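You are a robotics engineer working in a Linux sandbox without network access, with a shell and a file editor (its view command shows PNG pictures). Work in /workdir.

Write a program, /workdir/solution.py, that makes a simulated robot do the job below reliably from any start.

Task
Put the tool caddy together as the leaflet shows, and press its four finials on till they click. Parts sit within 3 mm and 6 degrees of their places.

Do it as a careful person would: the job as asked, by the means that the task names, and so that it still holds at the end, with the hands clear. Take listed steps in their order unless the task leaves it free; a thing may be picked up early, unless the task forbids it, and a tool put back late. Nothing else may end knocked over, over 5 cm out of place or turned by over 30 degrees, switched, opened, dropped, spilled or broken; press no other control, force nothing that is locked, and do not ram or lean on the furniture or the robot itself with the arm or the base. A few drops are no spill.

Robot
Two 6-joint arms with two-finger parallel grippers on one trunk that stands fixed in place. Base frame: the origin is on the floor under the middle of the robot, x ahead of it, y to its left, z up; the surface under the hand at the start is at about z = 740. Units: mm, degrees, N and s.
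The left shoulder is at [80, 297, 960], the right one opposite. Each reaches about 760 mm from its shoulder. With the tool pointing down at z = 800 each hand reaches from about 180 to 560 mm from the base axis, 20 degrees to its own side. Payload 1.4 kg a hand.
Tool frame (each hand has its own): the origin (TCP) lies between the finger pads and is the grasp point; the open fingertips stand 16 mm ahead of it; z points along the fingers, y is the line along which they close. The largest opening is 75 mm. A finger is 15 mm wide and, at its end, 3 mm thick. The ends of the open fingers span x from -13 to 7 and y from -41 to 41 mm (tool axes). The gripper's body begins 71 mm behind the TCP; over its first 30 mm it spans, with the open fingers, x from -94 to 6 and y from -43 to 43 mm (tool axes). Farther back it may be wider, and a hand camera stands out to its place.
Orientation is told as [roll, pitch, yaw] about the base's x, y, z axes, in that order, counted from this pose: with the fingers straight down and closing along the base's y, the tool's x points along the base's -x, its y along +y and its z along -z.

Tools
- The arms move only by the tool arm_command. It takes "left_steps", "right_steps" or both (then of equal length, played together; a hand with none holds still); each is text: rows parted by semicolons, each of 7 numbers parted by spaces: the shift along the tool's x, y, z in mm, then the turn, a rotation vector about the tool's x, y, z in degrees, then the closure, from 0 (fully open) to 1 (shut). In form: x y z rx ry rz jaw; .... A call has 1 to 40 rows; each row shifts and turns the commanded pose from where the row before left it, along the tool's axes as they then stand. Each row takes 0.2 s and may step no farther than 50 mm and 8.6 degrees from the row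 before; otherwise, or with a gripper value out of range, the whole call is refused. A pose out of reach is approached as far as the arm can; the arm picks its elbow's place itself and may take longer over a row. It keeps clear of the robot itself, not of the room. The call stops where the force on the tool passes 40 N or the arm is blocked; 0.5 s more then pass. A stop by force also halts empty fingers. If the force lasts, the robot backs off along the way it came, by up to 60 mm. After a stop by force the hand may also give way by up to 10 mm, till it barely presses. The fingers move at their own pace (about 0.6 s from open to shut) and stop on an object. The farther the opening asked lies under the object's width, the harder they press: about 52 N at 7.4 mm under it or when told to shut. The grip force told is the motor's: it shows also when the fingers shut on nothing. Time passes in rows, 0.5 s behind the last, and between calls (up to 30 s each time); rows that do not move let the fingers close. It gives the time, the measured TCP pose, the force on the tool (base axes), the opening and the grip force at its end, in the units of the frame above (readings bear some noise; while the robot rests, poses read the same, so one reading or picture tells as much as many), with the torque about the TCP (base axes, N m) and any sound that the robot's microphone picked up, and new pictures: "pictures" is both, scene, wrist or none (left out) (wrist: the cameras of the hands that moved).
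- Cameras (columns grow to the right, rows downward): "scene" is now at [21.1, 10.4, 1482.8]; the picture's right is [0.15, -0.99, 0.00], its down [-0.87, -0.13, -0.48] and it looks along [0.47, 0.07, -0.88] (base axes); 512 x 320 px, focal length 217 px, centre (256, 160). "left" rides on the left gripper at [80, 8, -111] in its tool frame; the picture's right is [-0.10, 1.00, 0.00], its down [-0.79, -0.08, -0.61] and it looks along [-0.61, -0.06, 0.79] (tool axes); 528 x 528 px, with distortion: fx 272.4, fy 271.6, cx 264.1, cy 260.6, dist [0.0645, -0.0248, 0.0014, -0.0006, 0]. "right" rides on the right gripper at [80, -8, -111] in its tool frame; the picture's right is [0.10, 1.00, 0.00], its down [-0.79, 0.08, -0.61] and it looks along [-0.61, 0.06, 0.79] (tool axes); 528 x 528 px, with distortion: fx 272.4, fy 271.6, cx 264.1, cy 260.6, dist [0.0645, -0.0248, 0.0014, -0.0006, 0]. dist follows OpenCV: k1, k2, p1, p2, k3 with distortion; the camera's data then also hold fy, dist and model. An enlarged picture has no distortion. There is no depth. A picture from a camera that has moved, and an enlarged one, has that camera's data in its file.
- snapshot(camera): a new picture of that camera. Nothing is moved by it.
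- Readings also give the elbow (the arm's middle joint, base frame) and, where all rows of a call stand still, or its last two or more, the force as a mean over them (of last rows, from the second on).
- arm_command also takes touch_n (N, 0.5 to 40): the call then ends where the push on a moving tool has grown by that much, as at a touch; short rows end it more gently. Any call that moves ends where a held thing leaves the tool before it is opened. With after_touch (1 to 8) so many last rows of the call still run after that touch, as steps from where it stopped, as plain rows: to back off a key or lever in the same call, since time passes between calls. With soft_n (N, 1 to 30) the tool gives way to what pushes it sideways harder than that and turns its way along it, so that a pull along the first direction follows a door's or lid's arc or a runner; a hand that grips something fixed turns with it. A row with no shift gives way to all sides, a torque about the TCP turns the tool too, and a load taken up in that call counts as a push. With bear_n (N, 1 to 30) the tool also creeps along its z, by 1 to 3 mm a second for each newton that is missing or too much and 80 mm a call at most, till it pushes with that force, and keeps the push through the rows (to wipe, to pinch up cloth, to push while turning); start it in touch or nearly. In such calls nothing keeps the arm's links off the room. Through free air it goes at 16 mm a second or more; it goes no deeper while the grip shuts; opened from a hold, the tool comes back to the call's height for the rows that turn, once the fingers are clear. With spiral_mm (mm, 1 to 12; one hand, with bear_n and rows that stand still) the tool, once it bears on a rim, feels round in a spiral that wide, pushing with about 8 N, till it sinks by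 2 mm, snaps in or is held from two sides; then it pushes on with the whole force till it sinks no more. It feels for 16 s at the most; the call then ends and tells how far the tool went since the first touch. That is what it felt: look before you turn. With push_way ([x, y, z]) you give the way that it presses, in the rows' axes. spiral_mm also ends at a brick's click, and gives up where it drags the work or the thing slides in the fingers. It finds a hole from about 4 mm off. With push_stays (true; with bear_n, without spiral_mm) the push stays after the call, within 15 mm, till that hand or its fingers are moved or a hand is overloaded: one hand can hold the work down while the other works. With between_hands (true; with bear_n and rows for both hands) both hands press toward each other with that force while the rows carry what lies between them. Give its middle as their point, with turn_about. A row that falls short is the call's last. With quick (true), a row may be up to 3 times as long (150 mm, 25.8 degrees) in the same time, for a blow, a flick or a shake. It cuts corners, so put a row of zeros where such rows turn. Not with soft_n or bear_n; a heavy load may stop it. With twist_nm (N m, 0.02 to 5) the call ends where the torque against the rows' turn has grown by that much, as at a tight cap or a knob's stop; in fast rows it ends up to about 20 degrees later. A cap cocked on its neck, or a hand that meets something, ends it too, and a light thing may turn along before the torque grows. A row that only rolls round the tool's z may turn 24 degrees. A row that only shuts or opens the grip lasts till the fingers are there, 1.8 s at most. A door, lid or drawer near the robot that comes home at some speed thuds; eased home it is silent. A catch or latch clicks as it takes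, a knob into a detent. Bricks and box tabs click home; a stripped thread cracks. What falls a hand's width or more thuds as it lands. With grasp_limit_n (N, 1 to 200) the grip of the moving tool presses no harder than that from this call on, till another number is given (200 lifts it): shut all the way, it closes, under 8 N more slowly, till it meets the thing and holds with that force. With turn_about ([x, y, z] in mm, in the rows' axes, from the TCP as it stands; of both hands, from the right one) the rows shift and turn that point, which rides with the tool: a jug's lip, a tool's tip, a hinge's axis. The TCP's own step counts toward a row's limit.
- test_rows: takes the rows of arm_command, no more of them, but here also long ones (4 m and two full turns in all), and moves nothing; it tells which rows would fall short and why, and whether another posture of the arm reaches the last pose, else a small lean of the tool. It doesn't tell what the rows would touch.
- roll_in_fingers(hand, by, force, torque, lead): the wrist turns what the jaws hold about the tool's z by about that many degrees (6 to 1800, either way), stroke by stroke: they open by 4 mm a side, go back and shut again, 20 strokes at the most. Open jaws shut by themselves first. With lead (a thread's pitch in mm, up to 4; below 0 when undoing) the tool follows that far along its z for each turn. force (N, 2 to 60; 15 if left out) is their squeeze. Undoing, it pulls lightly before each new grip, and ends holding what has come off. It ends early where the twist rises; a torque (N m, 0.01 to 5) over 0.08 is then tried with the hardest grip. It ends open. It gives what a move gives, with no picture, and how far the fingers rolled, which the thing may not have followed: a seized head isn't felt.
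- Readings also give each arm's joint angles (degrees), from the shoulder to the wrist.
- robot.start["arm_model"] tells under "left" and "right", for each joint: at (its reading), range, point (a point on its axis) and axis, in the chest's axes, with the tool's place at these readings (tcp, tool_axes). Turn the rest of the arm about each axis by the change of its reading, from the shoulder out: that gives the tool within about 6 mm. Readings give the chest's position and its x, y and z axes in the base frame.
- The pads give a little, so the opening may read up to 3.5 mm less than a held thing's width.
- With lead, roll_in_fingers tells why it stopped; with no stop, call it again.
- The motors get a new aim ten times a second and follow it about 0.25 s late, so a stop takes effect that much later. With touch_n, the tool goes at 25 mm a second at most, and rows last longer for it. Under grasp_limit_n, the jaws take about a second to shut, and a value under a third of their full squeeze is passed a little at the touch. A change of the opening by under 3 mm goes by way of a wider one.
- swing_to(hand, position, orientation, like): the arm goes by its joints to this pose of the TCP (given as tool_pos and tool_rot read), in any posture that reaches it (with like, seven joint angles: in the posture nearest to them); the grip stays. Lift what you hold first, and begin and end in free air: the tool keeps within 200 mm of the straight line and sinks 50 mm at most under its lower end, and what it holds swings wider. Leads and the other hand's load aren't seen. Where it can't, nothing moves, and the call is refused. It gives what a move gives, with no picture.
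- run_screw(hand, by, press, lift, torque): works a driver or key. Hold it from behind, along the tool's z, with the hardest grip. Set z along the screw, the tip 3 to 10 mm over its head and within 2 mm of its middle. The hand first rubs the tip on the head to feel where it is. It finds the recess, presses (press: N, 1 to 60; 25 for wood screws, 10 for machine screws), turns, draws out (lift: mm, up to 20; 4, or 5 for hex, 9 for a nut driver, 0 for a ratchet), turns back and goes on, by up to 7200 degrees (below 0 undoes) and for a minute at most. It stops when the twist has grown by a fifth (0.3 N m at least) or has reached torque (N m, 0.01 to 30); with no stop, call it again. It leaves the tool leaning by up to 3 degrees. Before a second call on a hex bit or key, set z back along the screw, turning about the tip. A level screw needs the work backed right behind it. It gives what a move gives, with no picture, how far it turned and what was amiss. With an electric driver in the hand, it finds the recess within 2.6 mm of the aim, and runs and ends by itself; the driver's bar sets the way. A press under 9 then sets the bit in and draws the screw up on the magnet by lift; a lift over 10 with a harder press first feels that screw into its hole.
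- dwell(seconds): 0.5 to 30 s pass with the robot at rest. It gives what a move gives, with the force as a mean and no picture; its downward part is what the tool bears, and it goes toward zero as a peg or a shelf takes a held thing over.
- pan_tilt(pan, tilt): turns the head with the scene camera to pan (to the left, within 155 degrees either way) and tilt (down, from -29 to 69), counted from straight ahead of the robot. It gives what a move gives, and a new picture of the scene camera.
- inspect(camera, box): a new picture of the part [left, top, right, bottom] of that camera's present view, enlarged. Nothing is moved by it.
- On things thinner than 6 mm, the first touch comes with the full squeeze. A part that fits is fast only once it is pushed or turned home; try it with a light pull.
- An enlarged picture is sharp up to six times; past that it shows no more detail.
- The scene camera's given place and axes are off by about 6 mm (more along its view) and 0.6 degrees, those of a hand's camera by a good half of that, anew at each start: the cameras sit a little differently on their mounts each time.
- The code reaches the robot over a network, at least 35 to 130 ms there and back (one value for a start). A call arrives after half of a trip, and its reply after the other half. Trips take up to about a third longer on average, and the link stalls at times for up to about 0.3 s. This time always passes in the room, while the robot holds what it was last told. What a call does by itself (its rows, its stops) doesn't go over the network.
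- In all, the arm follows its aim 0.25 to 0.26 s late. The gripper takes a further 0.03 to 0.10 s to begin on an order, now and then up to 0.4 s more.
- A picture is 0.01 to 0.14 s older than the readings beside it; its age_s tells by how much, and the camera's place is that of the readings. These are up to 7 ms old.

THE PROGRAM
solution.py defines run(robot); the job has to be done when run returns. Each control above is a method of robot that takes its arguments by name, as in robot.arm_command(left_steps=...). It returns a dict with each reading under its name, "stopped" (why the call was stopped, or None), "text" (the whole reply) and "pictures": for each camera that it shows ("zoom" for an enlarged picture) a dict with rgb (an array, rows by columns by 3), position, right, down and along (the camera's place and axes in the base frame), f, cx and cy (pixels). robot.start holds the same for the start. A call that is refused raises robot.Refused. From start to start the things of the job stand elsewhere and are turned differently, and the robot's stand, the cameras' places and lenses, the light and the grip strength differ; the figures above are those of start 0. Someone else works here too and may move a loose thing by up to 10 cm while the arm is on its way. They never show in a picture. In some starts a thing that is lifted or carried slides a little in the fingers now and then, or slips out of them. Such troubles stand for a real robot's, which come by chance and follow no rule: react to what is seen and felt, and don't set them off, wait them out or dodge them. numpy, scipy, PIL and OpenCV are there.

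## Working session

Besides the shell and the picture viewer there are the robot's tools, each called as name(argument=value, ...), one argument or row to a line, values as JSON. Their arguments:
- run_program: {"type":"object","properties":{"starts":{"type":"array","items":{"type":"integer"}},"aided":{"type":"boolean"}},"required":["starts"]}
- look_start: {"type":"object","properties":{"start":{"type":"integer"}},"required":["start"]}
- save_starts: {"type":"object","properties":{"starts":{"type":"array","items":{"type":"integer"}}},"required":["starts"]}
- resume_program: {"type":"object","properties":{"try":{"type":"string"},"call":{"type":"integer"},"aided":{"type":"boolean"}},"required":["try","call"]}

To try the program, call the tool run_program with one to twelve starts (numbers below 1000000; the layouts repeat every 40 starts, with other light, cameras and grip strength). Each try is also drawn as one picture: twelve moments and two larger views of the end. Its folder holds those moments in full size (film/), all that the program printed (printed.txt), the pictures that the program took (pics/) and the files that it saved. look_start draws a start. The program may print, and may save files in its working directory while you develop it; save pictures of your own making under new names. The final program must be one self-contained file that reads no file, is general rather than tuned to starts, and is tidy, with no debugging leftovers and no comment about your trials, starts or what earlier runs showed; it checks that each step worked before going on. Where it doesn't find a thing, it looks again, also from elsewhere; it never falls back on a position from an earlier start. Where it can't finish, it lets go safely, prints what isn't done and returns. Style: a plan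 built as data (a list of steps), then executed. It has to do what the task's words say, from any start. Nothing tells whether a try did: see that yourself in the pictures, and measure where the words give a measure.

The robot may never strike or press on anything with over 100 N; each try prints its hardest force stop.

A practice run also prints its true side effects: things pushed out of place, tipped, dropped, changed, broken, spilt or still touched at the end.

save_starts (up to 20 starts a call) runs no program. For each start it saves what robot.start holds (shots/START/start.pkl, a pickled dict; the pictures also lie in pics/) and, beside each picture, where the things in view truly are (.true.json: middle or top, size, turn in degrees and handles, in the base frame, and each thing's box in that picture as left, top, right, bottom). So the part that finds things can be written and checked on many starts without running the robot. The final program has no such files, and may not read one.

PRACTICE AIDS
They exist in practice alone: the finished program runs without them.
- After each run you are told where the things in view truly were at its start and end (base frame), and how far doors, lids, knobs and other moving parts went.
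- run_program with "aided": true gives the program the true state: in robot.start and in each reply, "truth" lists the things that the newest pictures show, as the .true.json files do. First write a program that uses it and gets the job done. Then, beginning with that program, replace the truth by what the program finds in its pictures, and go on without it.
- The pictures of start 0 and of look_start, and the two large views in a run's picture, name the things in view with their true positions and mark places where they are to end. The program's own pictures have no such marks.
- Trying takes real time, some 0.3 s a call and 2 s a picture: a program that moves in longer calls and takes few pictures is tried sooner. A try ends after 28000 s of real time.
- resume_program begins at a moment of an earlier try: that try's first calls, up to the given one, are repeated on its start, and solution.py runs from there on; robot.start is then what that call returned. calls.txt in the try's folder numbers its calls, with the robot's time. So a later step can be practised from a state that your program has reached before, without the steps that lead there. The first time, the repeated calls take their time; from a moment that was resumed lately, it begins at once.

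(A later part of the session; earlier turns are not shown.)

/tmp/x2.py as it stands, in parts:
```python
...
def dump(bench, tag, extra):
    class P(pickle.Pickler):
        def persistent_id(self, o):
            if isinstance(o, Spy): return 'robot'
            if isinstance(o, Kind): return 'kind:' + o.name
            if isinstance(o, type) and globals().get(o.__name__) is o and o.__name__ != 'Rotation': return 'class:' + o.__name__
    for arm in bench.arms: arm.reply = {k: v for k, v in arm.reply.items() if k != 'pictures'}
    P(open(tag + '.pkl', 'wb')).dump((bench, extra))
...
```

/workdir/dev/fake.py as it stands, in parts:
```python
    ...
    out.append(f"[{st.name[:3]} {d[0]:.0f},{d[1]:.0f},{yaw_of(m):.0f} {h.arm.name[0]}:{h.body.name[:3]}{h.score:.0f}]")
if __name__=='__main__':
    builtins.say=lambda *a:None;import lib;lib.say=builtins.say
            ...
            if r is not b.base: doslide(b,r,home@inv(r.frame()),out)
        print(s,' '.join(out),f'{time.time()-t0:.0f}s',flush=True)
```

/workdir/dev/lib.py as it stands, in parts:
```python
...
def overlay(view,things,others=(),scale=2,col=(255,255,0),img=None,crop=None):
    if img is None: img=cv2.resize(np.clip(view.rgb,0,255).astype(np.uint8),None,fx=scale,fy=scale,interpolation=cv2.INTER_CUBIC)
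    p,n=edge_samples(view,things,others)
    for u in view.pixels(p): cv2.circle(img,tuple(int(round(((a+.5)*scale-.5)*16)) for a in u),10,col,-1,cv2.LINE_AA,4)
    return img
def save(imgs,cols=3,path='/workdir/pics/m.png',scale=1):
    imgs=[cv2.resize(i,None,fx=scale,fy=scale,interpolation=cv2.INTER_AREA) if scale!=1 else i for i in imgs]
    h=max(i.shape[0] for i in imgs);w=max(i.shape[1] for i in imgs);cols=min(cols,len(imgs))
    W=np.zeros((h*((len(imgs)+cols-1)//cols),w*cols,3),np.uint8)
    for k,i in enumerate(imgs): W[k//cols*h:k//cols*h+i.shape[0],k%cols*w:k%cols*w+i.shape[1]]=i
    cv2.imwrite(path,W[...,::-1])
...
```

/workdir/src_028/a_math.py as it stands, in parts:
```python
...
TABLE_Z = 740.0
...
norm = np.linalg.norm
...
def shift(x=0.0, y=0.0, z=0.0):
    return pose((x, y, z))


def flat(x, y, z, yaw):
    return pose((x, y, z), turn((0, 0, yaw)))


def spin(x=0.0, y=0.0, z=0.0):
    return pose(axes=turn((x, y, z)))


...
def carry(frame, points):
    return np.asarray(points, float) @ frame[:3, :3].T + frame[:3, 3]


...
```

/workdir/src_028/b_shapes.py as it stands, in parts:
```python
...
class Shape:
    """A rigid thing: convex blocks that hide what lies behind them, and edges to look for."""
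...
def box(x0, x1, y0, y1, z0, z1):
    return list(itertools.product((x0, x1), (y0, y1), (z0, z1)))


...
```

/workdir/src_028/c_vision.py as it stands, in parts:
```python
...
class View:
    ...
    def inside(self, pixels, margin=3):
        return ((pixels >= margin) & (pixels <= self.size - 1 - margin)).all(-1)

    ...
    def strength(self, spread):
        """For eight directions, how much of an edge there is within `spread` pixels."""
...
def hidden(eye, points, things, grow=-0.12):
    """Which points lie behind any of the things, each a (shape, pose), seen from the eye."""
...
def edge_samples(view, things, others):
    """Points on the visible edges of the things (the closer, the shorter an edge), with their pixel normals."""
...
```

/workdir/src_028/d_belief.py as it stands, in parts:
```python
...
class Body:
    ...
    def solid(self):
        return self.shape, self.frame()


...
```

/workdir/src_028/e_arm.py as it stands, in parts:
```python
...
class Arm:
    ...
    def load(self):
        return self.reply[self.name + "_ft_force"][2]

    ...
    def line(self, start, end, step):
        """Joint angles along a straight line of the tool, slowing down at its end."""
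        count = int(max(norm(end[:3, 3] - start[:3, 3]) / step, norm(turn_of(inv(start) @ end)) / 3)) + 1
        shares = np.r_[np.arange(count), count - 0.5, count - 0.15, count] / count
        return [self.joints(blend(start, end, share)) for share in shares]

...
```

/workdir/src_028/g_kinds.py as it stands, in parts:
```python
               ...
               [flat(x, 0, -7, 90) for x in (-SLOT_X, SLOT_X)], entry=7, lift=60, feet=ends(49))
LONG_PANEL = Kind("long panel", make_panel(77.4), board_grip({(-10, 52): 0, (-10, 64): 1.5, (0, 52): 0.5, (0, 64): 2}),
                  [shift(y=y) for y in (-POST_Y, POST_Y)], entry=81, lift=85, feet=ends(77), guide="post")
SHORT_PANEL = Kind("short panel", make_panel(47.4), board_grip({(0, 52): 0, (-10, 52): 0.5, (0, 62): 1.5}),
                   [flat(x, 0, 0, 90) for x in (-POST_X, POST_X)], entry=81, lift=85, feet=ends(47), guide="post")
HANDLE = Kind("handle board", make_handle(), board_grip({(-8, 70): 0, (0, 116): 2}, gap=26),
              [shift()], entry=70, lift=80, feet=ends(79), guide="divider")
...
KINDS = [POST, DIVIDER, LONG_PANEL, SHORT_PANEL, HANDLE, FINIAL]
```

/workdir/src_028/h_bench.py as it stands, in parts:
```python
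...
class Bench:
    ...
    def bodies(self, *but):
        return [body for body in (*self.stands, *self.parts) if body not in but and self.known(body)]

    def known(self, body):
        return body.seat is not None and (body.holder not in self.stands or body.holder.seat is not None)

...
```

View /workdir/runs/029_start16/film.png

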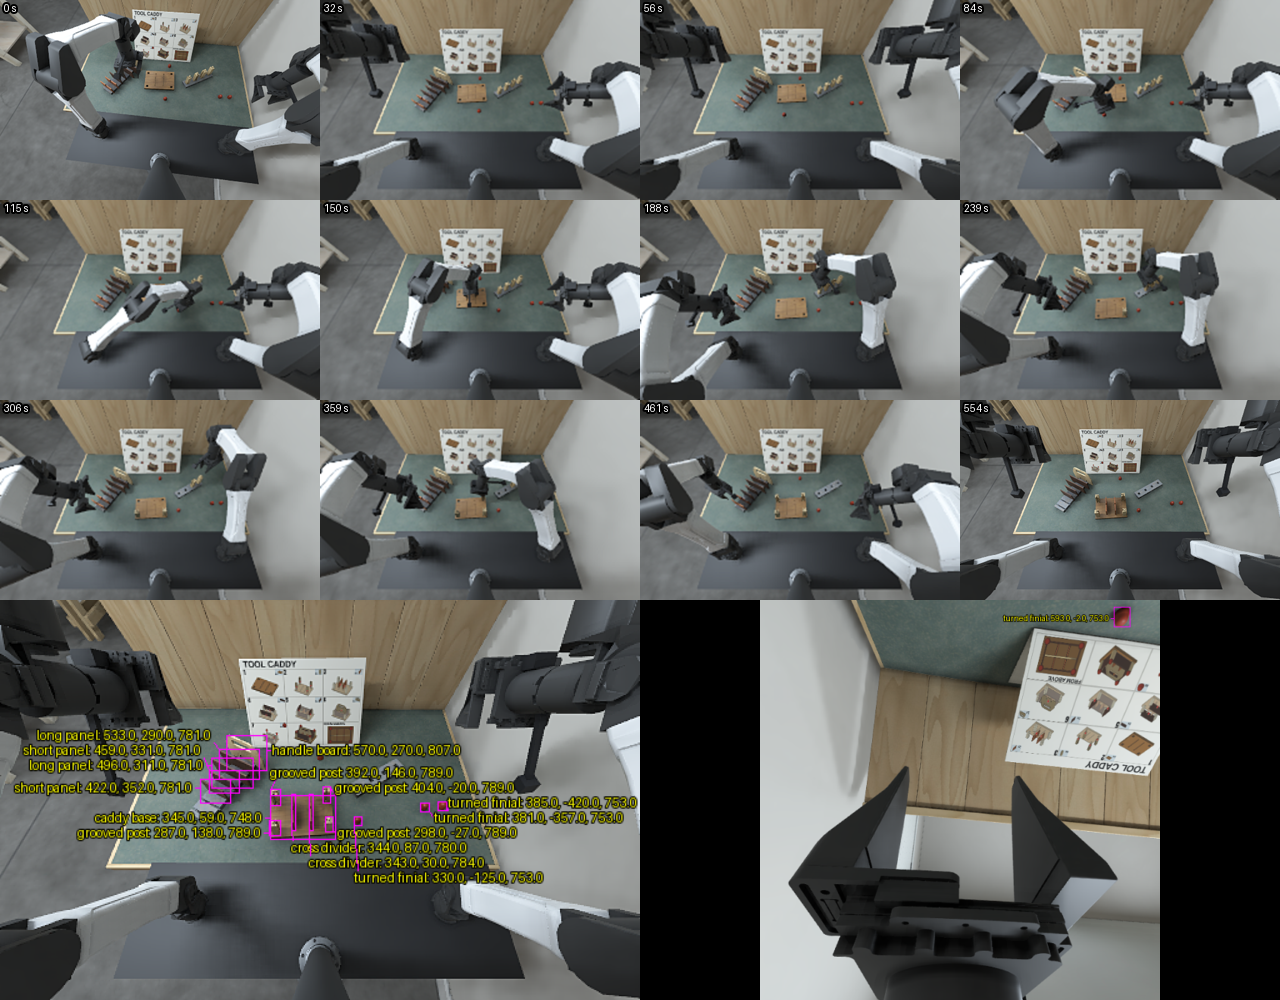

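```bash
cd /workdir; cat > /tmp/q9.py <<'E'
import pickle,sys,numpy as np,glob
for s in sys.argv[2:]:
    L=pickle.load(open(f'/workdir/runs/{sys.argv[1]}_start{s}/log.pkl','rb'))
    print('==',s); last=None
    for k,(n,a,r) in enumerate(L['calls']):
        t=r.get('truth')
        if not t: continue
        if k<20 and last is None and s==sys.argv[2]: print(t[0] if isinstance(t,list) else t); last=0
        things=t if isinstance(t,list) else t['things']
        b=[x for x in things if 'base' in x['name']]
        if not b: continue
        b=b[0]; c=np.array(b['centre']); y=np.radians(b['yaw']); R=np.array([[np.cos(y),np.sin(y)],[-np.sin(y),np.cos(y)]])
        ds=sorted(tuple(np.r_[R@(np.array(x['centre'][:2])-c[:2]),x['centre'][2]].round(0)) for x in things if 'divider' in x['name'] and np.hypot(*(np.array(x['centre'][:2])-c[:2]))<70 and x['centre'][2]<790)
        if ds and (not last or len(ds)>len(last) or (len(ds)==len(last) and np.abs(np.array(ds)-last).max()>1.5)): print(k+1,[list(map(int,d)) for d in ds]); last=ds
E
python /tmp/q9.py 029 17 19 14 13 12 9 5
```

```text
== 17
{'name': 'caddy base', 'centre': [269.0, 133.0, 748.0], 'size': [204.0, 144.0, 16.0], 'yaw': 30.0, 'tilt': 0, 'foot_top_z': [740.0, 756.0]}
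190 [[-28, 1, 780]]
219 [[-28, 1, 780], [28, 1, 780]]
418 [[-35, 1, 779], [34, 0, 779]]
== 19
201 [[-28, -1, 780]]
236 [[-28, -1, 780], [29, 0, 780]]
240 [[-28, -1, 780], [27, -1, 780]]
293 [[-29, 0, 780], [28, 1, 780]]
438 [[-23, 0, 780], [35, 0, 779]]
== 14
214 [[-28, 0, 780]]
244 [[-28, 0, 780], [28, 0, 780]]
365 [[-27, 1, 780], [35, 0, 779]]
438 [[-35, 1, 779], [25, 0, 780]]
468 [[-35, 1, 779], [20, 1, 779]]
487 [[-35, 1, 779], [18, 1, 779]]
491 [[-36, 1, 779], [16, 1, 780]]
530 [[-35, 1, 779], [14, 1, 779]]
531 [[-35, 1, 779], [2, 1, 764]]
563 [[-37, 1, 779], [2, 1, 763]]
566 [[-35, 1, 779], [2, 1, 764]]
589 [[-38, 1, 779], [2, 1, 763]]
592 [[-36, 1, 780], [2, 1, 764]]
618 [[-40, 2, 779], [6, 1, 759]]
621 [[-37, 1, 780], [6, 1, 759]]
644 [[-40, 2, 779], [6, 1, 759]]
704 [[-42, 1, 779], [6, 1, 759]]
705 [[-49, 1, 774], [7, 1, 759]]
811 [[-49, -1, 775], [7, 1, 759]]
813 [[-49, 0, 773], [7, 1, 759]]
816 [[-49, 0, 775], [7, 1, 759]]
842 [[-49, 0, 773], [7, 1, 759]]
845 [[-50, 1, 775], [7, 1, 759]]
869 [[-49, 0, 773], [7, 1, 759]]
872 [[-49, 1, 775], [7, 1, 759]]
== 13
219 [[28, 0, 780]]
247 [[-28, 0, 780], [28, 0, 780]]
268 [[-35, 0, 779], [28, 0, 780]]
297 [[-35, 0, 779], [30, 0, 780]]
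== 12
199 [[-28, 0, 780]]
219 [[-28, 1, 780], [31, 11, 787]]
247 [[-35, 0, 779], [44, 13, 759]]
== 9
191 [[27, 0, 780]]
213 [[-38, 6, 787], [27, 0, 780]]
271 [[-48, 10, 759], [20, 1, 779]]
299 [[-47, 10, 759], [35, 0, 779]]
== 5
206 [[20, 12, 783]]
233 [[24, 11, 784]]
234 [[20, 12, 783]]
248 [[-28, -1, 780], [20, 12, 783]]
331 [[-28, -1, 780], [16, 13, 782]]
334 [[-28, -1, 780], [11, 14, 779]]
335 [[-35, -1, 779], [6, 14, 759]]
413 [[-35, 0, 779], [5, 16, 759]]
```

```bash
cd /workdir/dev; cat > sm.py <<'E'
# samples of fallen parts
from lib import *
G=globals()
def load_sample(path):
    class U(pickle.Unpickler):
        def persistent_load(s,k):
            if k=='robot': return None
            a,b=k.split(':')
            return G[b] if a=='class' else next(x for x in KINDS if x.name==b)
    return U(open(path,'rb')).load()
PATHS=sorted(glob.glob('/workdir/runs/029_start*/[pdlshf][0-9]*.pkl'),key=lambda p:('pdlshf'.index(p.split('/')[-1][0]),p))
def tag(p): return p.split('start')[-1][:-4]
if __name__=='__main__':
    ims=[]
    for p in PATHS[int(sys.argv[1]):int(sys.argv[2])]:
        b,e=load_sample(p); v=e['views']['head']
        im=np.clip(v.rgb,0,255).astype(np.uint8); print(tag(p),im.shape,e['views']['left'].rgb.shape,e['last'][:3,3])
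        im=cv2.resize(im,(400,330),interpolation=cv2.INTER_AREA); cv2.putText(im,tag(p),(5,20),0,.7,(255,255,0),2); ims.append(im)
    save(ims,4)
E
python sm.py 0 16
```

```text
0/p1 (320, 512, 3) (528, 528, 3) [391.54 -18.98 816.51]
0/p2r (320, 512, 3) (528, 528, 3) [ 418.06 -279.77  809.9 ]
1/p2 (320, 512, 3) (528, 528, 3) [259.93  78.12 813.67]
1/p4 (320, 512, 3) (528, 528, 3) [442.32 109.35 820.49]
5/p3 (320, 512, 3) (528, 528, 3) [406.6  211.68 812.45]
7/p4 (320, 512, 3) (528, 528, 3) [451.96  60.56 815.17]
0/d1 (320, 512, 3) (528, 528, 3) [420.73  50.68 803.73]
1/d1r (320, 512, 3) (528, 528, 3) [377.33 393.86 813.19]
11/d1 (320, 512, 3) (528, 528, 3) [320.86  82.21 800.6 ]
11/d2 (320, 512, 3) (528, 528, 3) [355.07 126.14 793.82]
12/d2 (320, 512, 3) (528, 528, 3) [353.97 -28.05 804.21]
5/d1 (320, 512, 3) (528, 528, 3) [304.99 146.64 801.8 ]
7/d1 (320, 512, 3) (528, 528, 3) [382.95  27.95 798.29]
7/d2 (320, 512, 3) (528, 528, 3) [331.06  44.97 799.27]
9/d2 (320, 512, 3) (528, 528, 3) [334.66  23.72 802.88]
0/l1r (320, 512, 3) (528, 528, 3) [462.06 358.61 838.98]
```

View /workdir/pics/m.png

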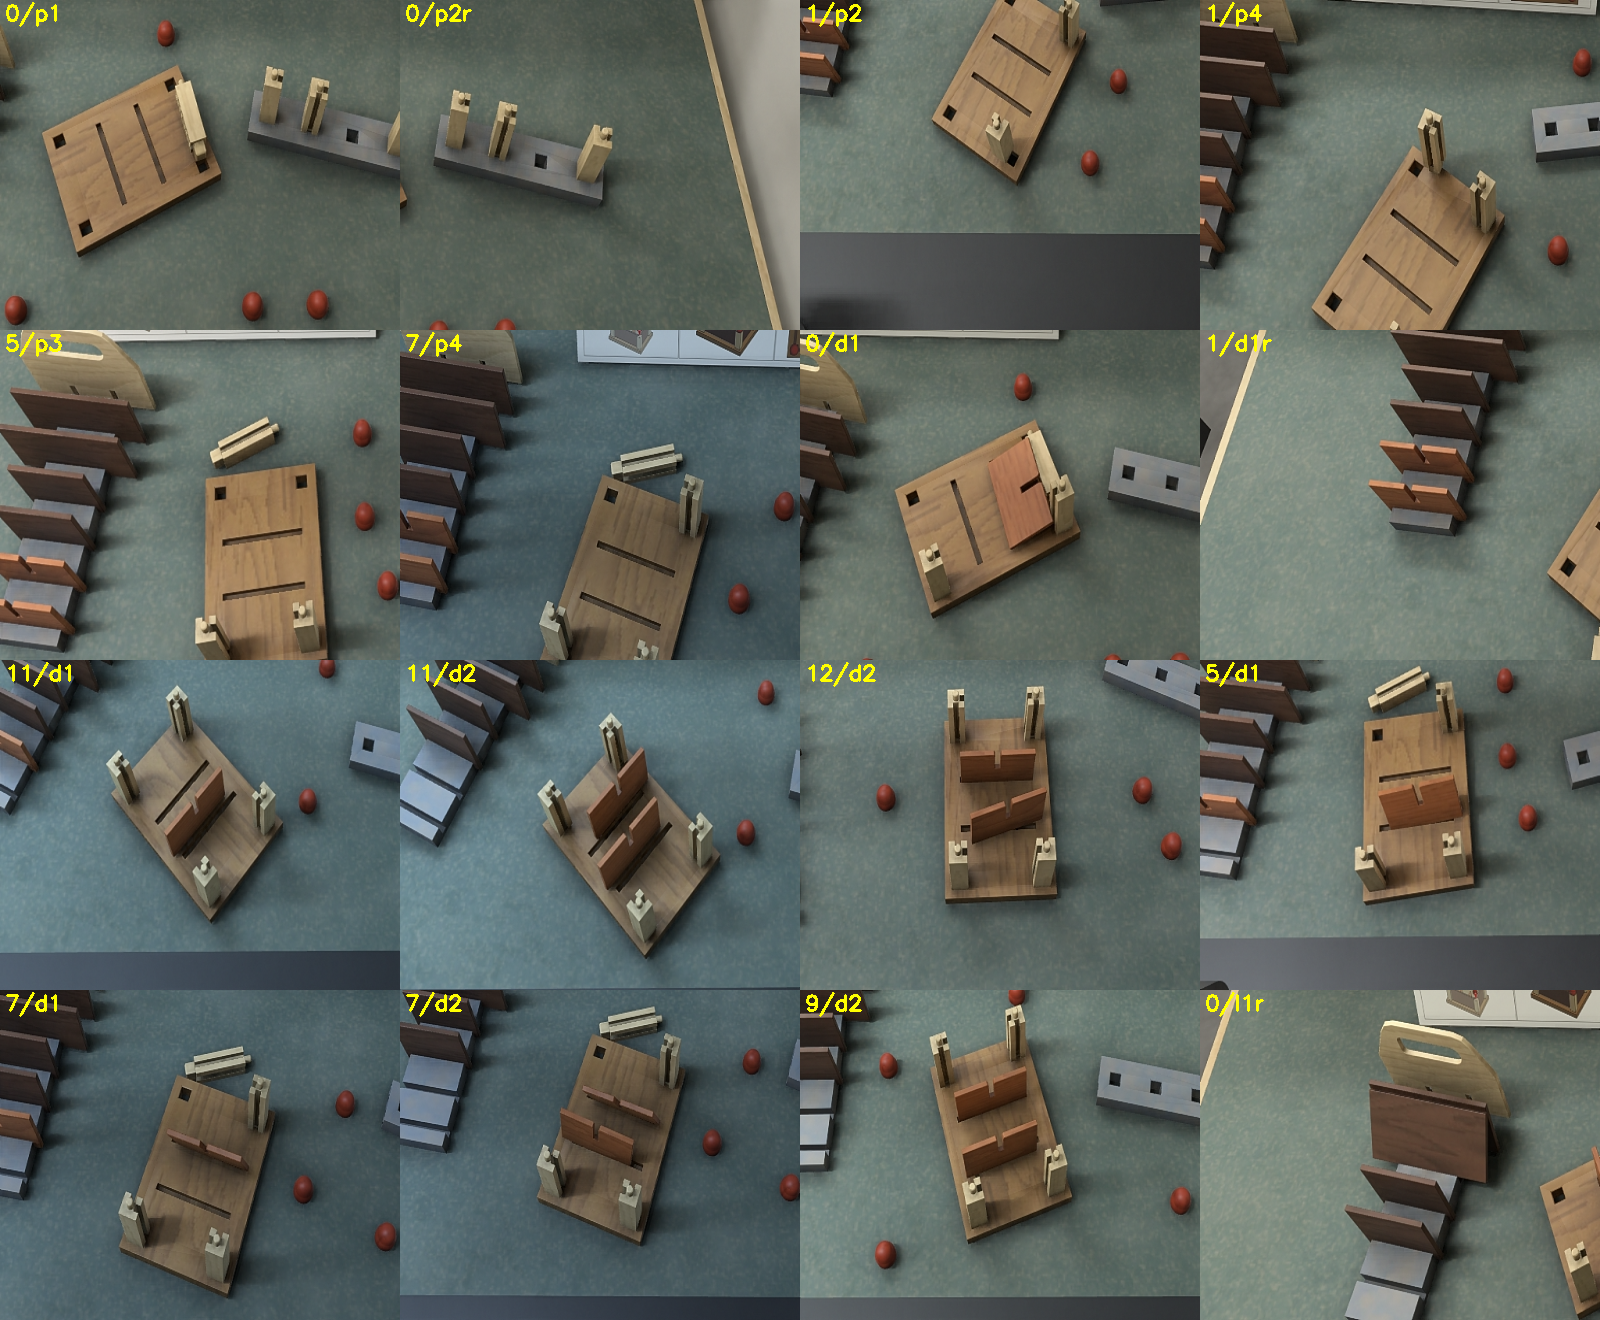

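```bash
cd /workdir/dev; sed -i 's/(400,330)/(384,240)/' sm.py; python sm.py 16 40
```

```text
11/l1 (320, 512, 3) (528, 528, 3) [377.09  68.01 878.53]
12/l1 (320, 512, 3) (528, 528, 3) [380.06 -76.78 880.22]
13/l1 (320, 512, 3) (528, 528, 3) [434.53  11.82 884.06]
13/l2 (320, 512, 3) (528, 528, 3) [331.1   40.7  879.15]
14/l2 (320, 512, 3) (528, 528, 3) [390.06  89.99 884.8 ]
9/l1 (320, 512, 3) (528, 528, 3) [376.18 -16.89 882.43]
9/l2 (320, 512, 3) (528, 528, 3) [344.2   83.16 882.51]
13/s1 (320, 512, 3) (528, 528, 3) [405.63 106.   878.02]
14/s1 (320, 512, 3) (528, 528, 3) [297.02  50.51 881.94]
17/h1 (320, 512, 3) (528, 528, 3) [336.27  66.72 873.98]
19/h1 (320, 512, 3) (528, 528, 3) [305.28  76.15 871.9 ]
17/f1 (320, 512, 3) (528, 528, 3) [435.5   64.44 881.58]
17/f2 (320, 512, 3) (528, 528, 3) [433.46  67.   880.75]
17/f3 (320, 512, 3) (528, 528, 3) [238.49  75.62 882.05]
19/f1 (320, 512, 3) (528, 528, 3) [388.41  23.64 884.8 ]
19/f2 (320, 512, 3) (528, 528, 3) [387.47  23.53 881.86]
19/f3 (320, 512, 3) (528, 528, 3) [388.23  25.79 883.12]
```

View /workdir/pics/m.png

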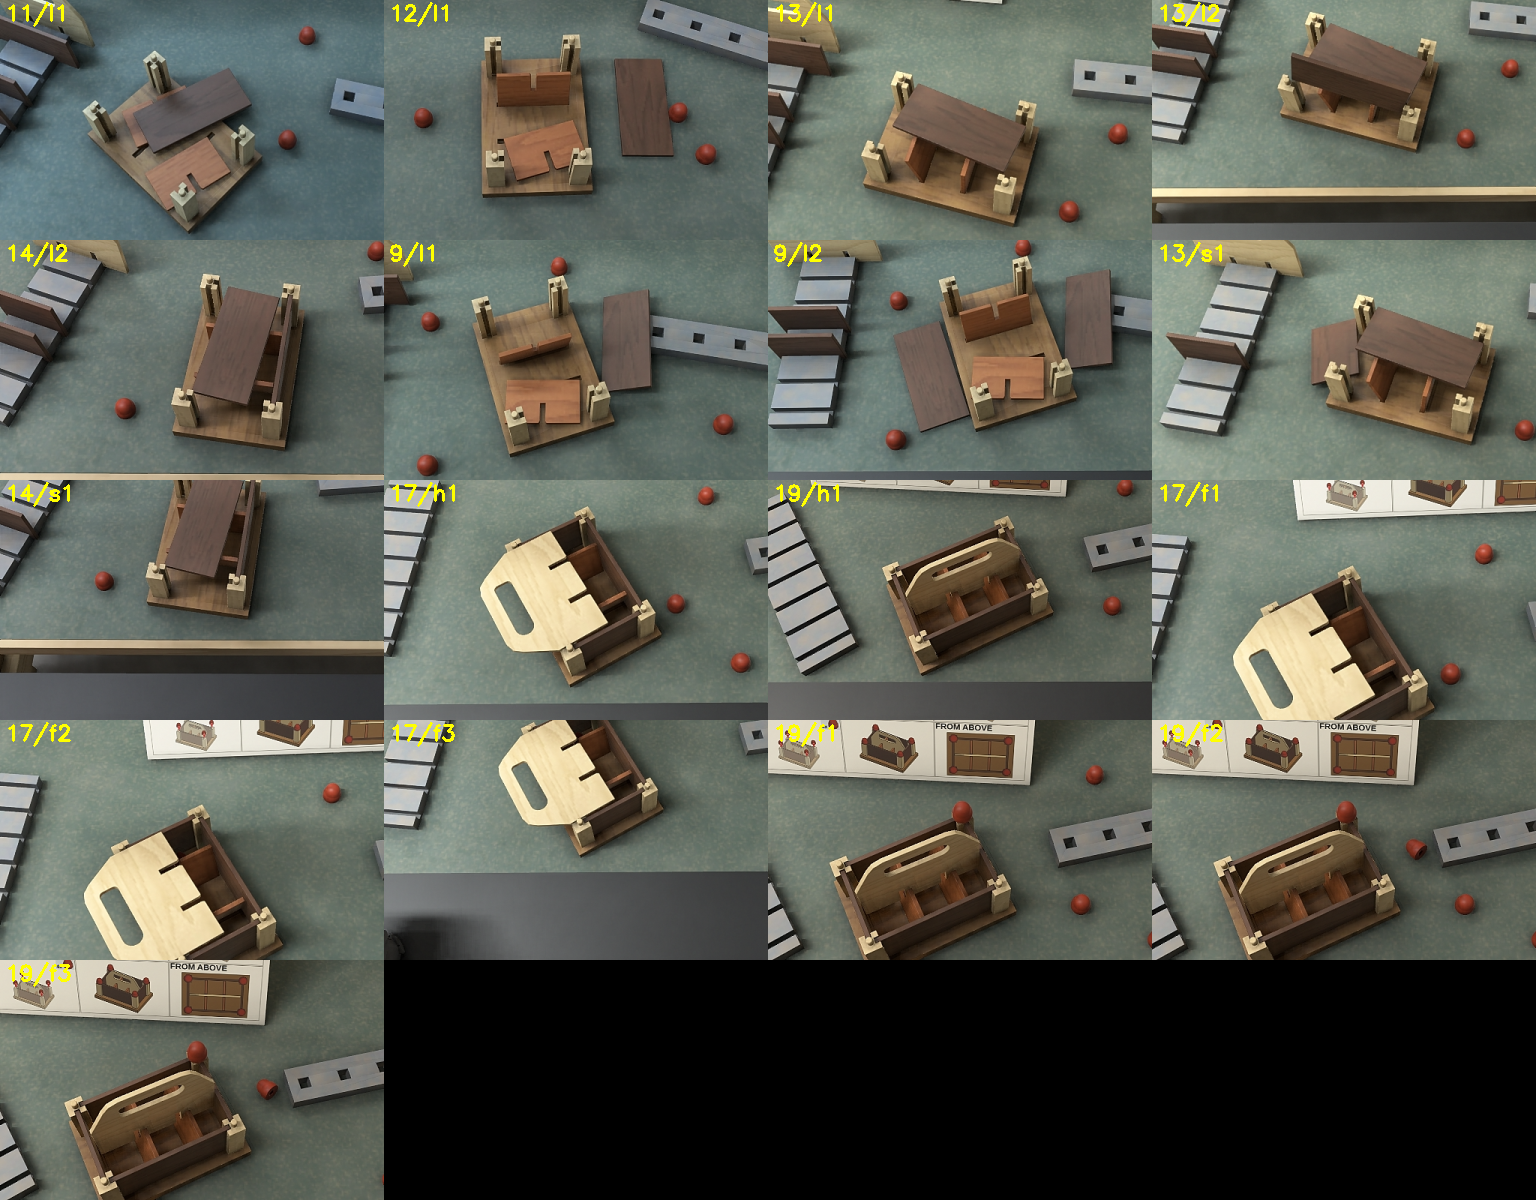

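```bash
cd /workdir/dev; cat > se.py <<'E'
from sm import *
VOXEL, SPAN = 5.0, np.array([72, 72, 34])
def bins_of(normals):
    return np.round(np.arctan2(normals[:, 1], normals[:, 0]) / (np.pi / 8)).astype(int) % 8
def strange(view, solids):
    view._strength = {}
    view.strength(0)
    points, normals = edge_samples(view, solids, [])
    for pixel, normal, k in zip(view.pixels(points), normals, bins_of(normals)):
        a, b = (np.round(pixel + side * normal[::-1] * (1, -1)).astype(int).tolist() for side in (-6, 6))
        for near in (k - 1, k, k + 1):
            cv2.line(view._strength[0][near % 8], a, b, 0.0, 6)
def attitudes(kind):
    steps = range(0, 360, 15)
    found = {}
    for yaw, a, b in itertools.product(range(0, 360, 12), steps, steps):
        if a % 180 == 0 or b % 90 == 0:
            axes = spin(z=yaw) @ spin(x=a) @ spin(y=b)
            key = np.round((carry(axes, kind.shape.corners - kind.shape.middle) ** 2).sum(0)), np.round(carry(axes, kind.shape.corners - kind.shape.middle).prod(1).sum()/100), np.round(carry(axes, kind.shape.corners - kind.shape.middle).sum(0))
            found.setdefault(tuple(np.hstack(key)), axes)
    return list(found.values())
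def guesses(views, shape, attitudes, centre, solids, spread=9, zero=0.3):
    low = np.r_[centre[:2] - VOXEL * SPAN[:2] / 2, TABLE_Z]
    grid = low + VOXEL * np.indices(SPAN).reshape(3, -1).T
    pad = int(shape.radius / VOXEL) + 2
    volumes = []
    for view in views:
        pixels = view.pixels(grid)
        seen = view.inside(pixels)
        seen[seen] = ~np.concatenate([hidden(view.frame[:3, 3], piece, solids, -2) for piece in np.array_split(grid[seen], 20)])
        at = np.clip(np.round(pixels), 0, view.size - 1).astype(int)
        volume = np.where(seen, view.strength(spread)[:, at[:, 1], at[:, 0]] - zero, -0.05).reshape(8, *SPAN)
        volumes.append(np.pad((100 * volume).astype(np.int16), [(0, 0)] + [(pad, pad)] * 3, constant_values=-60))
    found = []
    random = np.random.default_rng(0)
    for axes in attitudes:
        frame = shift(*centre) @ axes @ shift(*-shape.middle)
        total = np.zeros(SPAN, np.int16)
        for view, volume in zip(views, volumes):
            points, normals = edge_samples(view, [(shape, frame)], [])
            keep = np.linspace(0, len(points) - 1, 30).astype(int) if len(points) else []
            for (x, y, z), k in zip(np.round((points[keep] - centre) / VOXEL).astype(int) + pad, bins_of(normals[keep])):
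                total += volume[k, x:x + SPAN[0], y:y + SPAN[1], z:z + SPAN[2]]
        best = total.argmax()
        found.append((total.flat[best] / 9000, shift(*grid[best] - centre) @ frame))
    return sorted(found, key=lambda pair: -pair[0])
def true_of(b, e):
    key={'post':'post','divider':'divider','long panel':'long','short panel':'short','handle board':'handle','finial':'finial'}[e['part'].name]
    mine=[carry(p.frame(),p.shape.middle) for p in b.parts if p.name==e['part'].name and b.known(p)]
    return [t for t in (e['truth'] or []) if key in t['name'] and all(norm(np.array(t['centre'])-m)>11 for m in mine)]
if __name__=='__main__':
    ims=[]
    for p in [p for p in PATHS if tag(p) in sys.argv[1:]]:
        b,e=load_sample(p); part=e['part']; t0=time.time()
        cams={'head':b.head,'left':b.arms[0].camera,'right':b.arms[1].camera}
        looks={c:[e['views'][n]] for n,c in cams.items()}
        views=[v[0] for v in looks.values()]
        for c in looks: looks[c][0].frame=c.frame()
        solids=[x.solid() for x in b.bodies()]
        for v in views: strange(v,solids)
        att=attitudes(part.kind); t1=time.time()
        g=guesses(views,part.shape,att,np.r_[e['last'][:2,3],780],solids+[a.solid() for a in b.arms])
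        print(tag(p),len(att),f'{t1-t0:.0f} {time.time()-t1:.0f}s',[(t['centre'],t['yaw'],t['tilt']) for t in true_of(b,e)])
        for m,f in g[:4]: print('   ',round(m,3),carry(f,part.shape.middle),f[:3,2])
        for v in views: ims.append(cv2.resize(overlay(v,[(part.shape,g[0][1])],solids,1),(400,330)))
    save(ims,3)
E
python se.py 0/p1 11/d1 14/l2 19/h1
```

```text
0/p1 2040 2 65s [([441.0, -3.0, 767.0], 145.0, 90)]
    0.49 [436.54  -3.98 770.  ] [-0.95 -0.31 -0.  ]
    0.471 [436.54  -3.98 770.  ] [-0.91 -0.41  0.  ]
    0.468 [436.54  -3.98 770.  ] [-0.91 -0.41 -0.  ]
    0.466 [436.54  -3.98 765.  ] [-0.98 -0.21  0.  ]
11/d1 944 2 28s [([321.0, 96.0, 787.0], 136.0, 0)]
    0.363 [320.86  97.21 785.  ] [0. 0. 1.]
    0.336 [320.86  97.21 785.  ] [0. 0. 1.]
    0.281 [320.86  97.21 790.  ] [-0.  0. -1.]
    0.27 [320.86 102.21 790.  ] [-0.15 -0.21  0.97]
14/l2 152 2 17s [([382.0, 42.0, 814.0], 165.0, 90)]
    0.356 [385.06  39.99 810.  ] [0.31 0.95 0.  ]
    0.241 [385.06  39.99 820.  ] [0.31 0.95 0.  ]
    0.222 [385.06  44.99 810.  ] [0.1  0.99 0.  ]
    0.158 [390.06  44.99 790.  ] [0.31 0.95 0.  ]
19/h1 1042 2 39s [([305.0, 75.0, 844.0], -65.0, 0)]
    0.329 [440.28  86.15 825.  ] [ 0.1  -0.99  0.  ]
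    0.319 [440.28  76.15 825.  ] [-0.5  -0.05  0.87]
    0.313 [435.28  81.15 825.  ] [-0.1  -0.99  0.  ]
    0.306 [435.28  61.15 830.  ] [-0.5   0.05  0.87]
```

View /workdir/pics/m.png

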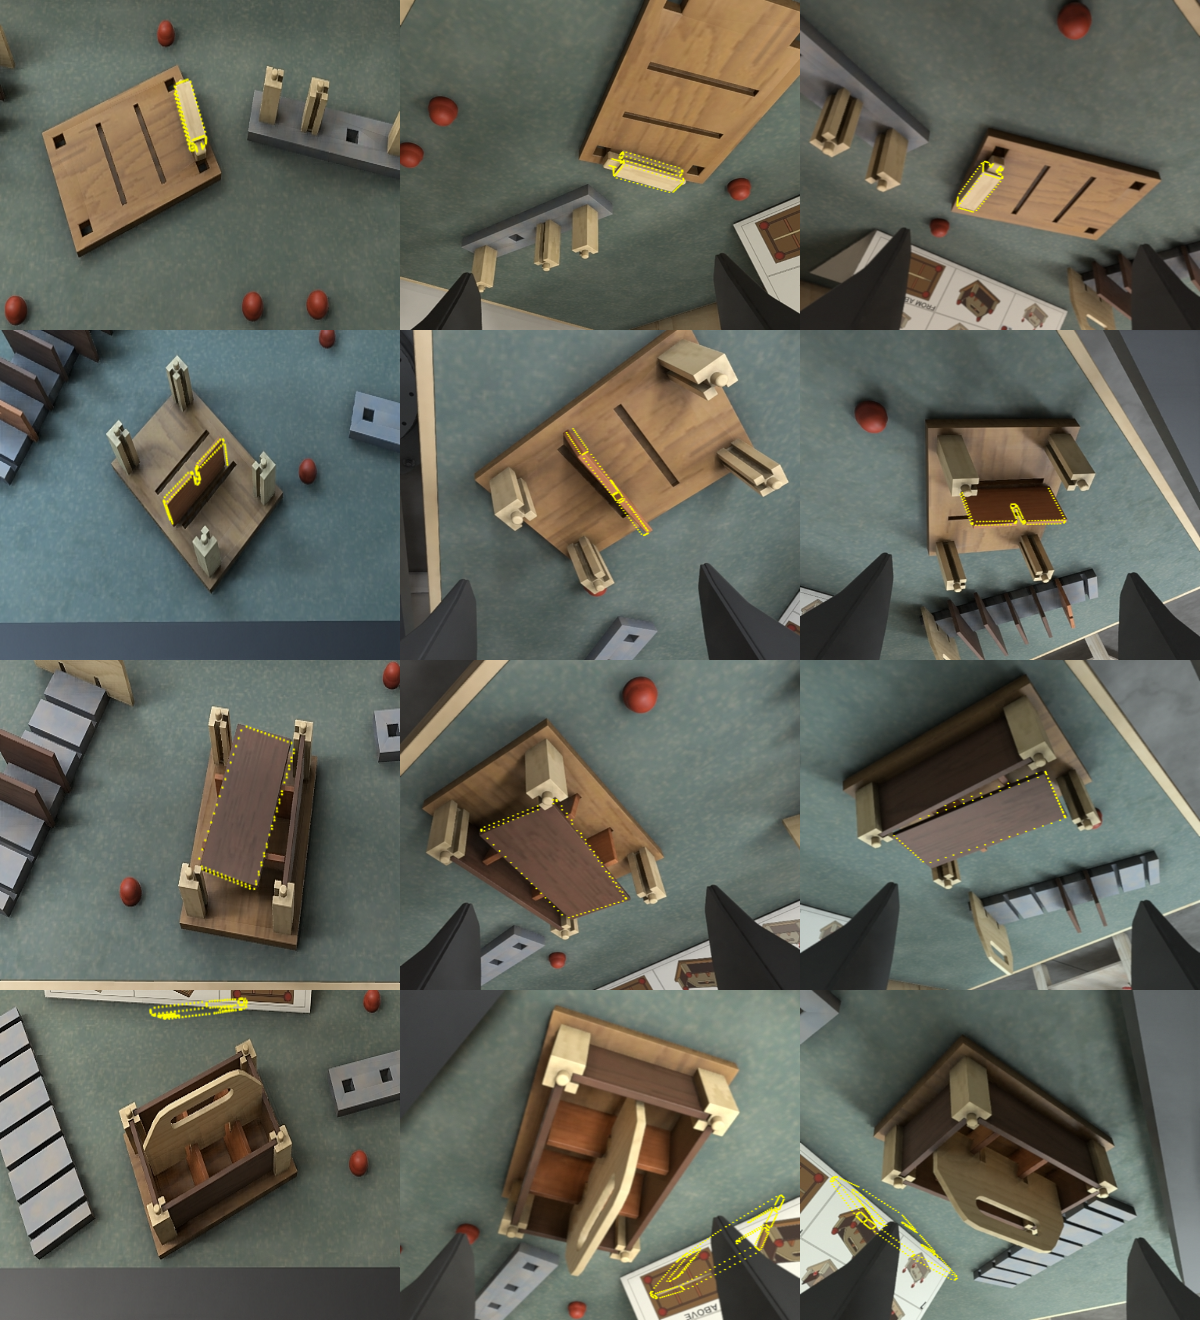

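```bash
cd /workdir/dev; cat > se.py <<'E'
from sm import *
VOXEL, SPAN = 5.0, np.array([72, 72, 42])
TABLE=(Shape([box(0,1000,-700,700,TABLE_Z-50,TABLE_Z)]),np.eye(4))
def bins_of(normals):
    return np.round(np.arctan2(normals[:, 1], normals[:, 0]) / (np.pi / 8)).astype(int) % 8
def strange(view, solids, walls):
    view._strength = {}
    view.strength(0)
    points, normals = edge_samples(view, solids, [])
    for pixel, normal, k in zip(view.pixels(points), normals, bins_of(normals)):
        a, b = (np.round(pixel + side * normal[::-1] * (1, -1)).astype(int).tolist() for side in (-6, 6))
        for near in (k - 1, k, k + 1):
            cv2.line(view._strength[0][near % 8], a, b, 0.0, 6)
    for shape,_ in walls:
        for m in view._strength[0]:
            cv2.fillConvexPoly(m, cv2.convexHull(np.clip(view.pixels(shape.corners),-5000,5000).astype(np.int32)), 0.0)
ATT=[spin(z=yaw) @ spin(x=tilt) @ spin(y=b) for yaw in range(0, 360, 12) for tilt in range(0, 91, 15) for b in (0, 90, 180, 270)]
def guesses(views, shape, attitudes, centre, solids, spread=9, zero=0.3):
    low = np.r_[centre[:2] - VOXEL * SPAN[:2] / 2, TABLE_Z]
    grid = low + VOXEL * np.indices(SPAN).reshape(3, -1).T
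    pad = int(shape.radius / VOXEL) + 2
    volumes = []
    for view in views:
        pixels = view.pixels(grid)
        seen = view.inside(pixels)
        seen[seen] = ~np.concatenate([hidden(view.frame[:3, 3], piece, solids, -2) for piece in np.array_split(grid[seen], 20)])
        at = np.clip(np.round(pixels), 0, view.size - 1).astype(int)
        volume = np.where(seen, view.strength(spread)[:, at[:, 1], at[:, 0]] - zero, -0.05).reshape(8, *SPAN)
        volumes.append(np.pad((100 * volume).astype(np.int16), [(0, 0)] + [(pad, pad)] * 3, constant_values=-60))
    found = []
    for axes in attitudes:
        frame = shift(*centre) @ axes @ shift(*-shape.middle)
        total = np.zeros(SPAN, np.int16)
        for view, volume in zip(views, volumes):
            points, normals = edge_samples(view, [(shape, frame)], [])
            keep = np.linspace(0, len(points) - 1, 30).astype(int) if len(points) else []
            for (x, y, z), k in zip(np.round((points[keep] - centre) / VOXEL).astype(int) + pad, bins_of(normals[keep])):
                total += volume[k, x:x + SPAN[0], y:y + SPAN[1], z:z + SPAN[2]]
        best = total.argmax()
        found.append((total.flat[best] / 9000, shift(*grid[best] - centre) @ frame))
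    return sorted(found, key=lambda pair: -pair[0])
def true_of(b, e):
    key={'post':'post','divider':'divider','long panel':'long','short panel':'short','handle board':'handle','finial':'finial'}[e['part'].name]
    mine=[carry(p.frame(),p.shape.middle) for p in b.parts if p.name==e['part'].name and b.known(p)]
    return [t for t in (e['truth'] or []) if key in t['name'] and all(norm(np.array(t['centre'])-m)>11 for m in mine)]
def setup(p):
    b,e=load_sample(p)
    cams={'head':b.head,'left':b.arms[0].camera,'right':b.arms[1].camera}
    looks={c:[e['views'][n]] for n,c in cams.items()}
    for c in looks: looks[c][0].frame=c.frame()
    return b,e,looks
if __name__=='__main__':
    k0=int(sys.argv[1])
    for p in [p for p in PATHS if tag(p).split('/')[1][0]!='f'][k0::2]:
        b,e,looks=setup(p); part=e['part']; t0=time.time()
        views=[v[0] for v in looks.values()]
        solids=[x.solid() for x in b.bodies()]
        for v in views: strange(v,solids,b.walls)
        g=guesses(views,part.shape,ATT,np.r_[e['last'][:2,3],780],solids+[a.solid() for a in b.arms])
        pickle.dump(g,open(p[:-4]+'.guess','wb'))
        print(tag(p),f'{time.time()-t0:.0f}s',[(t['centre'],t['yaw'],t['tilt']) for t in true_of(b,e)], round(g[0][0],2),carry(g[0][1],part.shape.middle),g[0][1][:3,2],flush=True)
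E
export OMP_NUM_THREADS=1 OPENBLAS_NUM_THREADS=1; python se.py 0 > /tmp/o0 2>&1 & python se.py 1 > /tmp/o1 2>&1; wait; cat /tmp/o0 /tmp/o1
```

```text
0/p1 43s [([441.0, -3.0, 767.0], 145.0, 90)] 0.46 [446.54   1.02 770.  ] [0.91 0.41 0.  ]
1/p2 28s [([268.0, 87.0, 803.0], -29.0, 0)] 0.49 [264.93  88.12 800.  ] [-0. -0. -1.]
5/p3 30s [([467.0, 186.0, 751.0], 26.0, 90)] 0.47 [466.6  176.68 755.  ] [ 0.5  -0.87 -0.  ]
0/d1 24s [([419.0, 35.0, 770.0], -161.0, 69)] 0.35 [415.73  30.68 775.  ] [ 0.15 -0.69  0.71]
11/d1 27s [([321.0, 96.0, 787.0], 136.0, 0)] 0.36 [320.86  97.21 785.  ] [0. 0. 1.]
12/d2 29s [([348.0, -36.0, 787.0], -73.0, 0)] 0.42 [348.97 -38.05 785.  ] [0. 0. 1.]
7/d1 30s [([373.0, 23.0, 783.0], 70.0, 20)] 0.48 [477.95  12.95 775.  ] [-0.1   0.99 -0.  ]
9/d2 28s [([324.0, 28.0, 787.0], 108.0, 0)] 0.41 [324.66  28.72 785.  ] [0. 0. 1.]
11/l1 31s [([390.0, 76.0, 765.0], -61.0, 90)] 0.47 [387.09  78.01 765.  ] [-0.87 -0.5  -0.  ]
13/l1 33s [([394.0, 15.0, 814.0], 64.0, 90)] 0.33 [394.53  16.82 810.  ] [ 0.91 -0.41 -0.  ]
14/l2 30s [([382.0, 42.0, 814.0], 165.0, 90)] 0.37 [385.06  39.99 810.  ] [-0.21 -0.98 -0.  ]
9/l2 29s [([409.0, -87.0, 755.0], 177.0, 113), ([326.0, 139.0, 743.0], -160.0, 90)] 0.3 [324.2  138.16 745.  ] [ 0.31 -0.95 -0.  ]
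14/s1 27s [([68.0, 181.0, 49.0], -17.0, 90)] 0.36 [222.02  65.51 785.  ] [ 0.26 -0.03 -0.97]
19/h1 32s [([305.0, 75.0, 844.0], -65.0, 0)] 0.28 [310.28  61.15 840.  ] [0. 0. 1.]
0/p2r 41s [([441.0, -3.0, 767.0], 145.0, 90), ([411.0, -278.0, 793.0], -102.0, 0)] 0.29 [ 408.06 -279.77  795.  ] [-0.  0. -1.]
1/p4 30s [([441.0, 78.0, 803.0], 158.0, 0), ([199.0, 142.0, 756.0], 84.0, 101)] 0.56 [442.32  79.35 800.  ] [ 0.  0. -1.]
7/p4 31s [([492.0, 13.0, 751.0], 23.0, 90)] 0.57 [491.96  15.56 755.  ] [-0.1   0.99 -0.  ]
1/d1r 24s [([360.0, 386.0, 777.0], -95.0, 0)] 0.38 [357.33 383.86 780.  ] [0. 0. 1.]
11/d2 27s [([321.0, 96.0, 787.0], 136.0, 0), ([377.0, 115.0, 787.0], 137.0, 0)] 0.45 [320.07 101.14 785.  ] [0. 0. 1.]
5/d1 28s [([313.0, 135.0, 783.0], 98.0, 17)] 0.29 [444.99 181.64 790.  ] [ 0.48  0.15 -0.87]
7/d2 30s [([373.0, 23.0, 783.0], 70.0, 20), ([336.0, 56.0, 784.0], 72.0, 5)] 0.5 [481.06   9.97 765.  ] [ 0.5   0.05 -0.87]
0/l1r 27s [([470.0, 341.0, 784.0], -101.0, 41)] 0.14 [472.06 338.61 790.  ] [ 0.7  -0.07  0.71]
12/l1 27s [([410.0, -180.0, 743.0], -1.0, 90)] 0.38 [ 405.06 -181.78  745.  ] [ 0. -1.  0.]
13/l2 30s [([394.0, 14.0, 814.0], 64.0, 90), ([341.0, 36.0, 851.0], 75.0, 9)] 0.31 [221.1  65.7 775. ] [-0.26  0.03  0.97]
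9/l1 27s [([409.0, -87.0, 755.0], 177.0, 113)] 0.34 [406.18 -86.89 755.  ] [ 0.   -0.97  0.26]
13/s1 29s [([422.0, 136.0, 755.0], -173.0, 103)] 0.23 [385.63  -9.   815.  ] [ 0.91 -0.41 -0.  ]
17/h1 37s [([306.0, 122.0, 830.0], -149.0, 90)] 0.41 [306.27 121.72 830.  ] [-0.5   0.87  0.  ]
```

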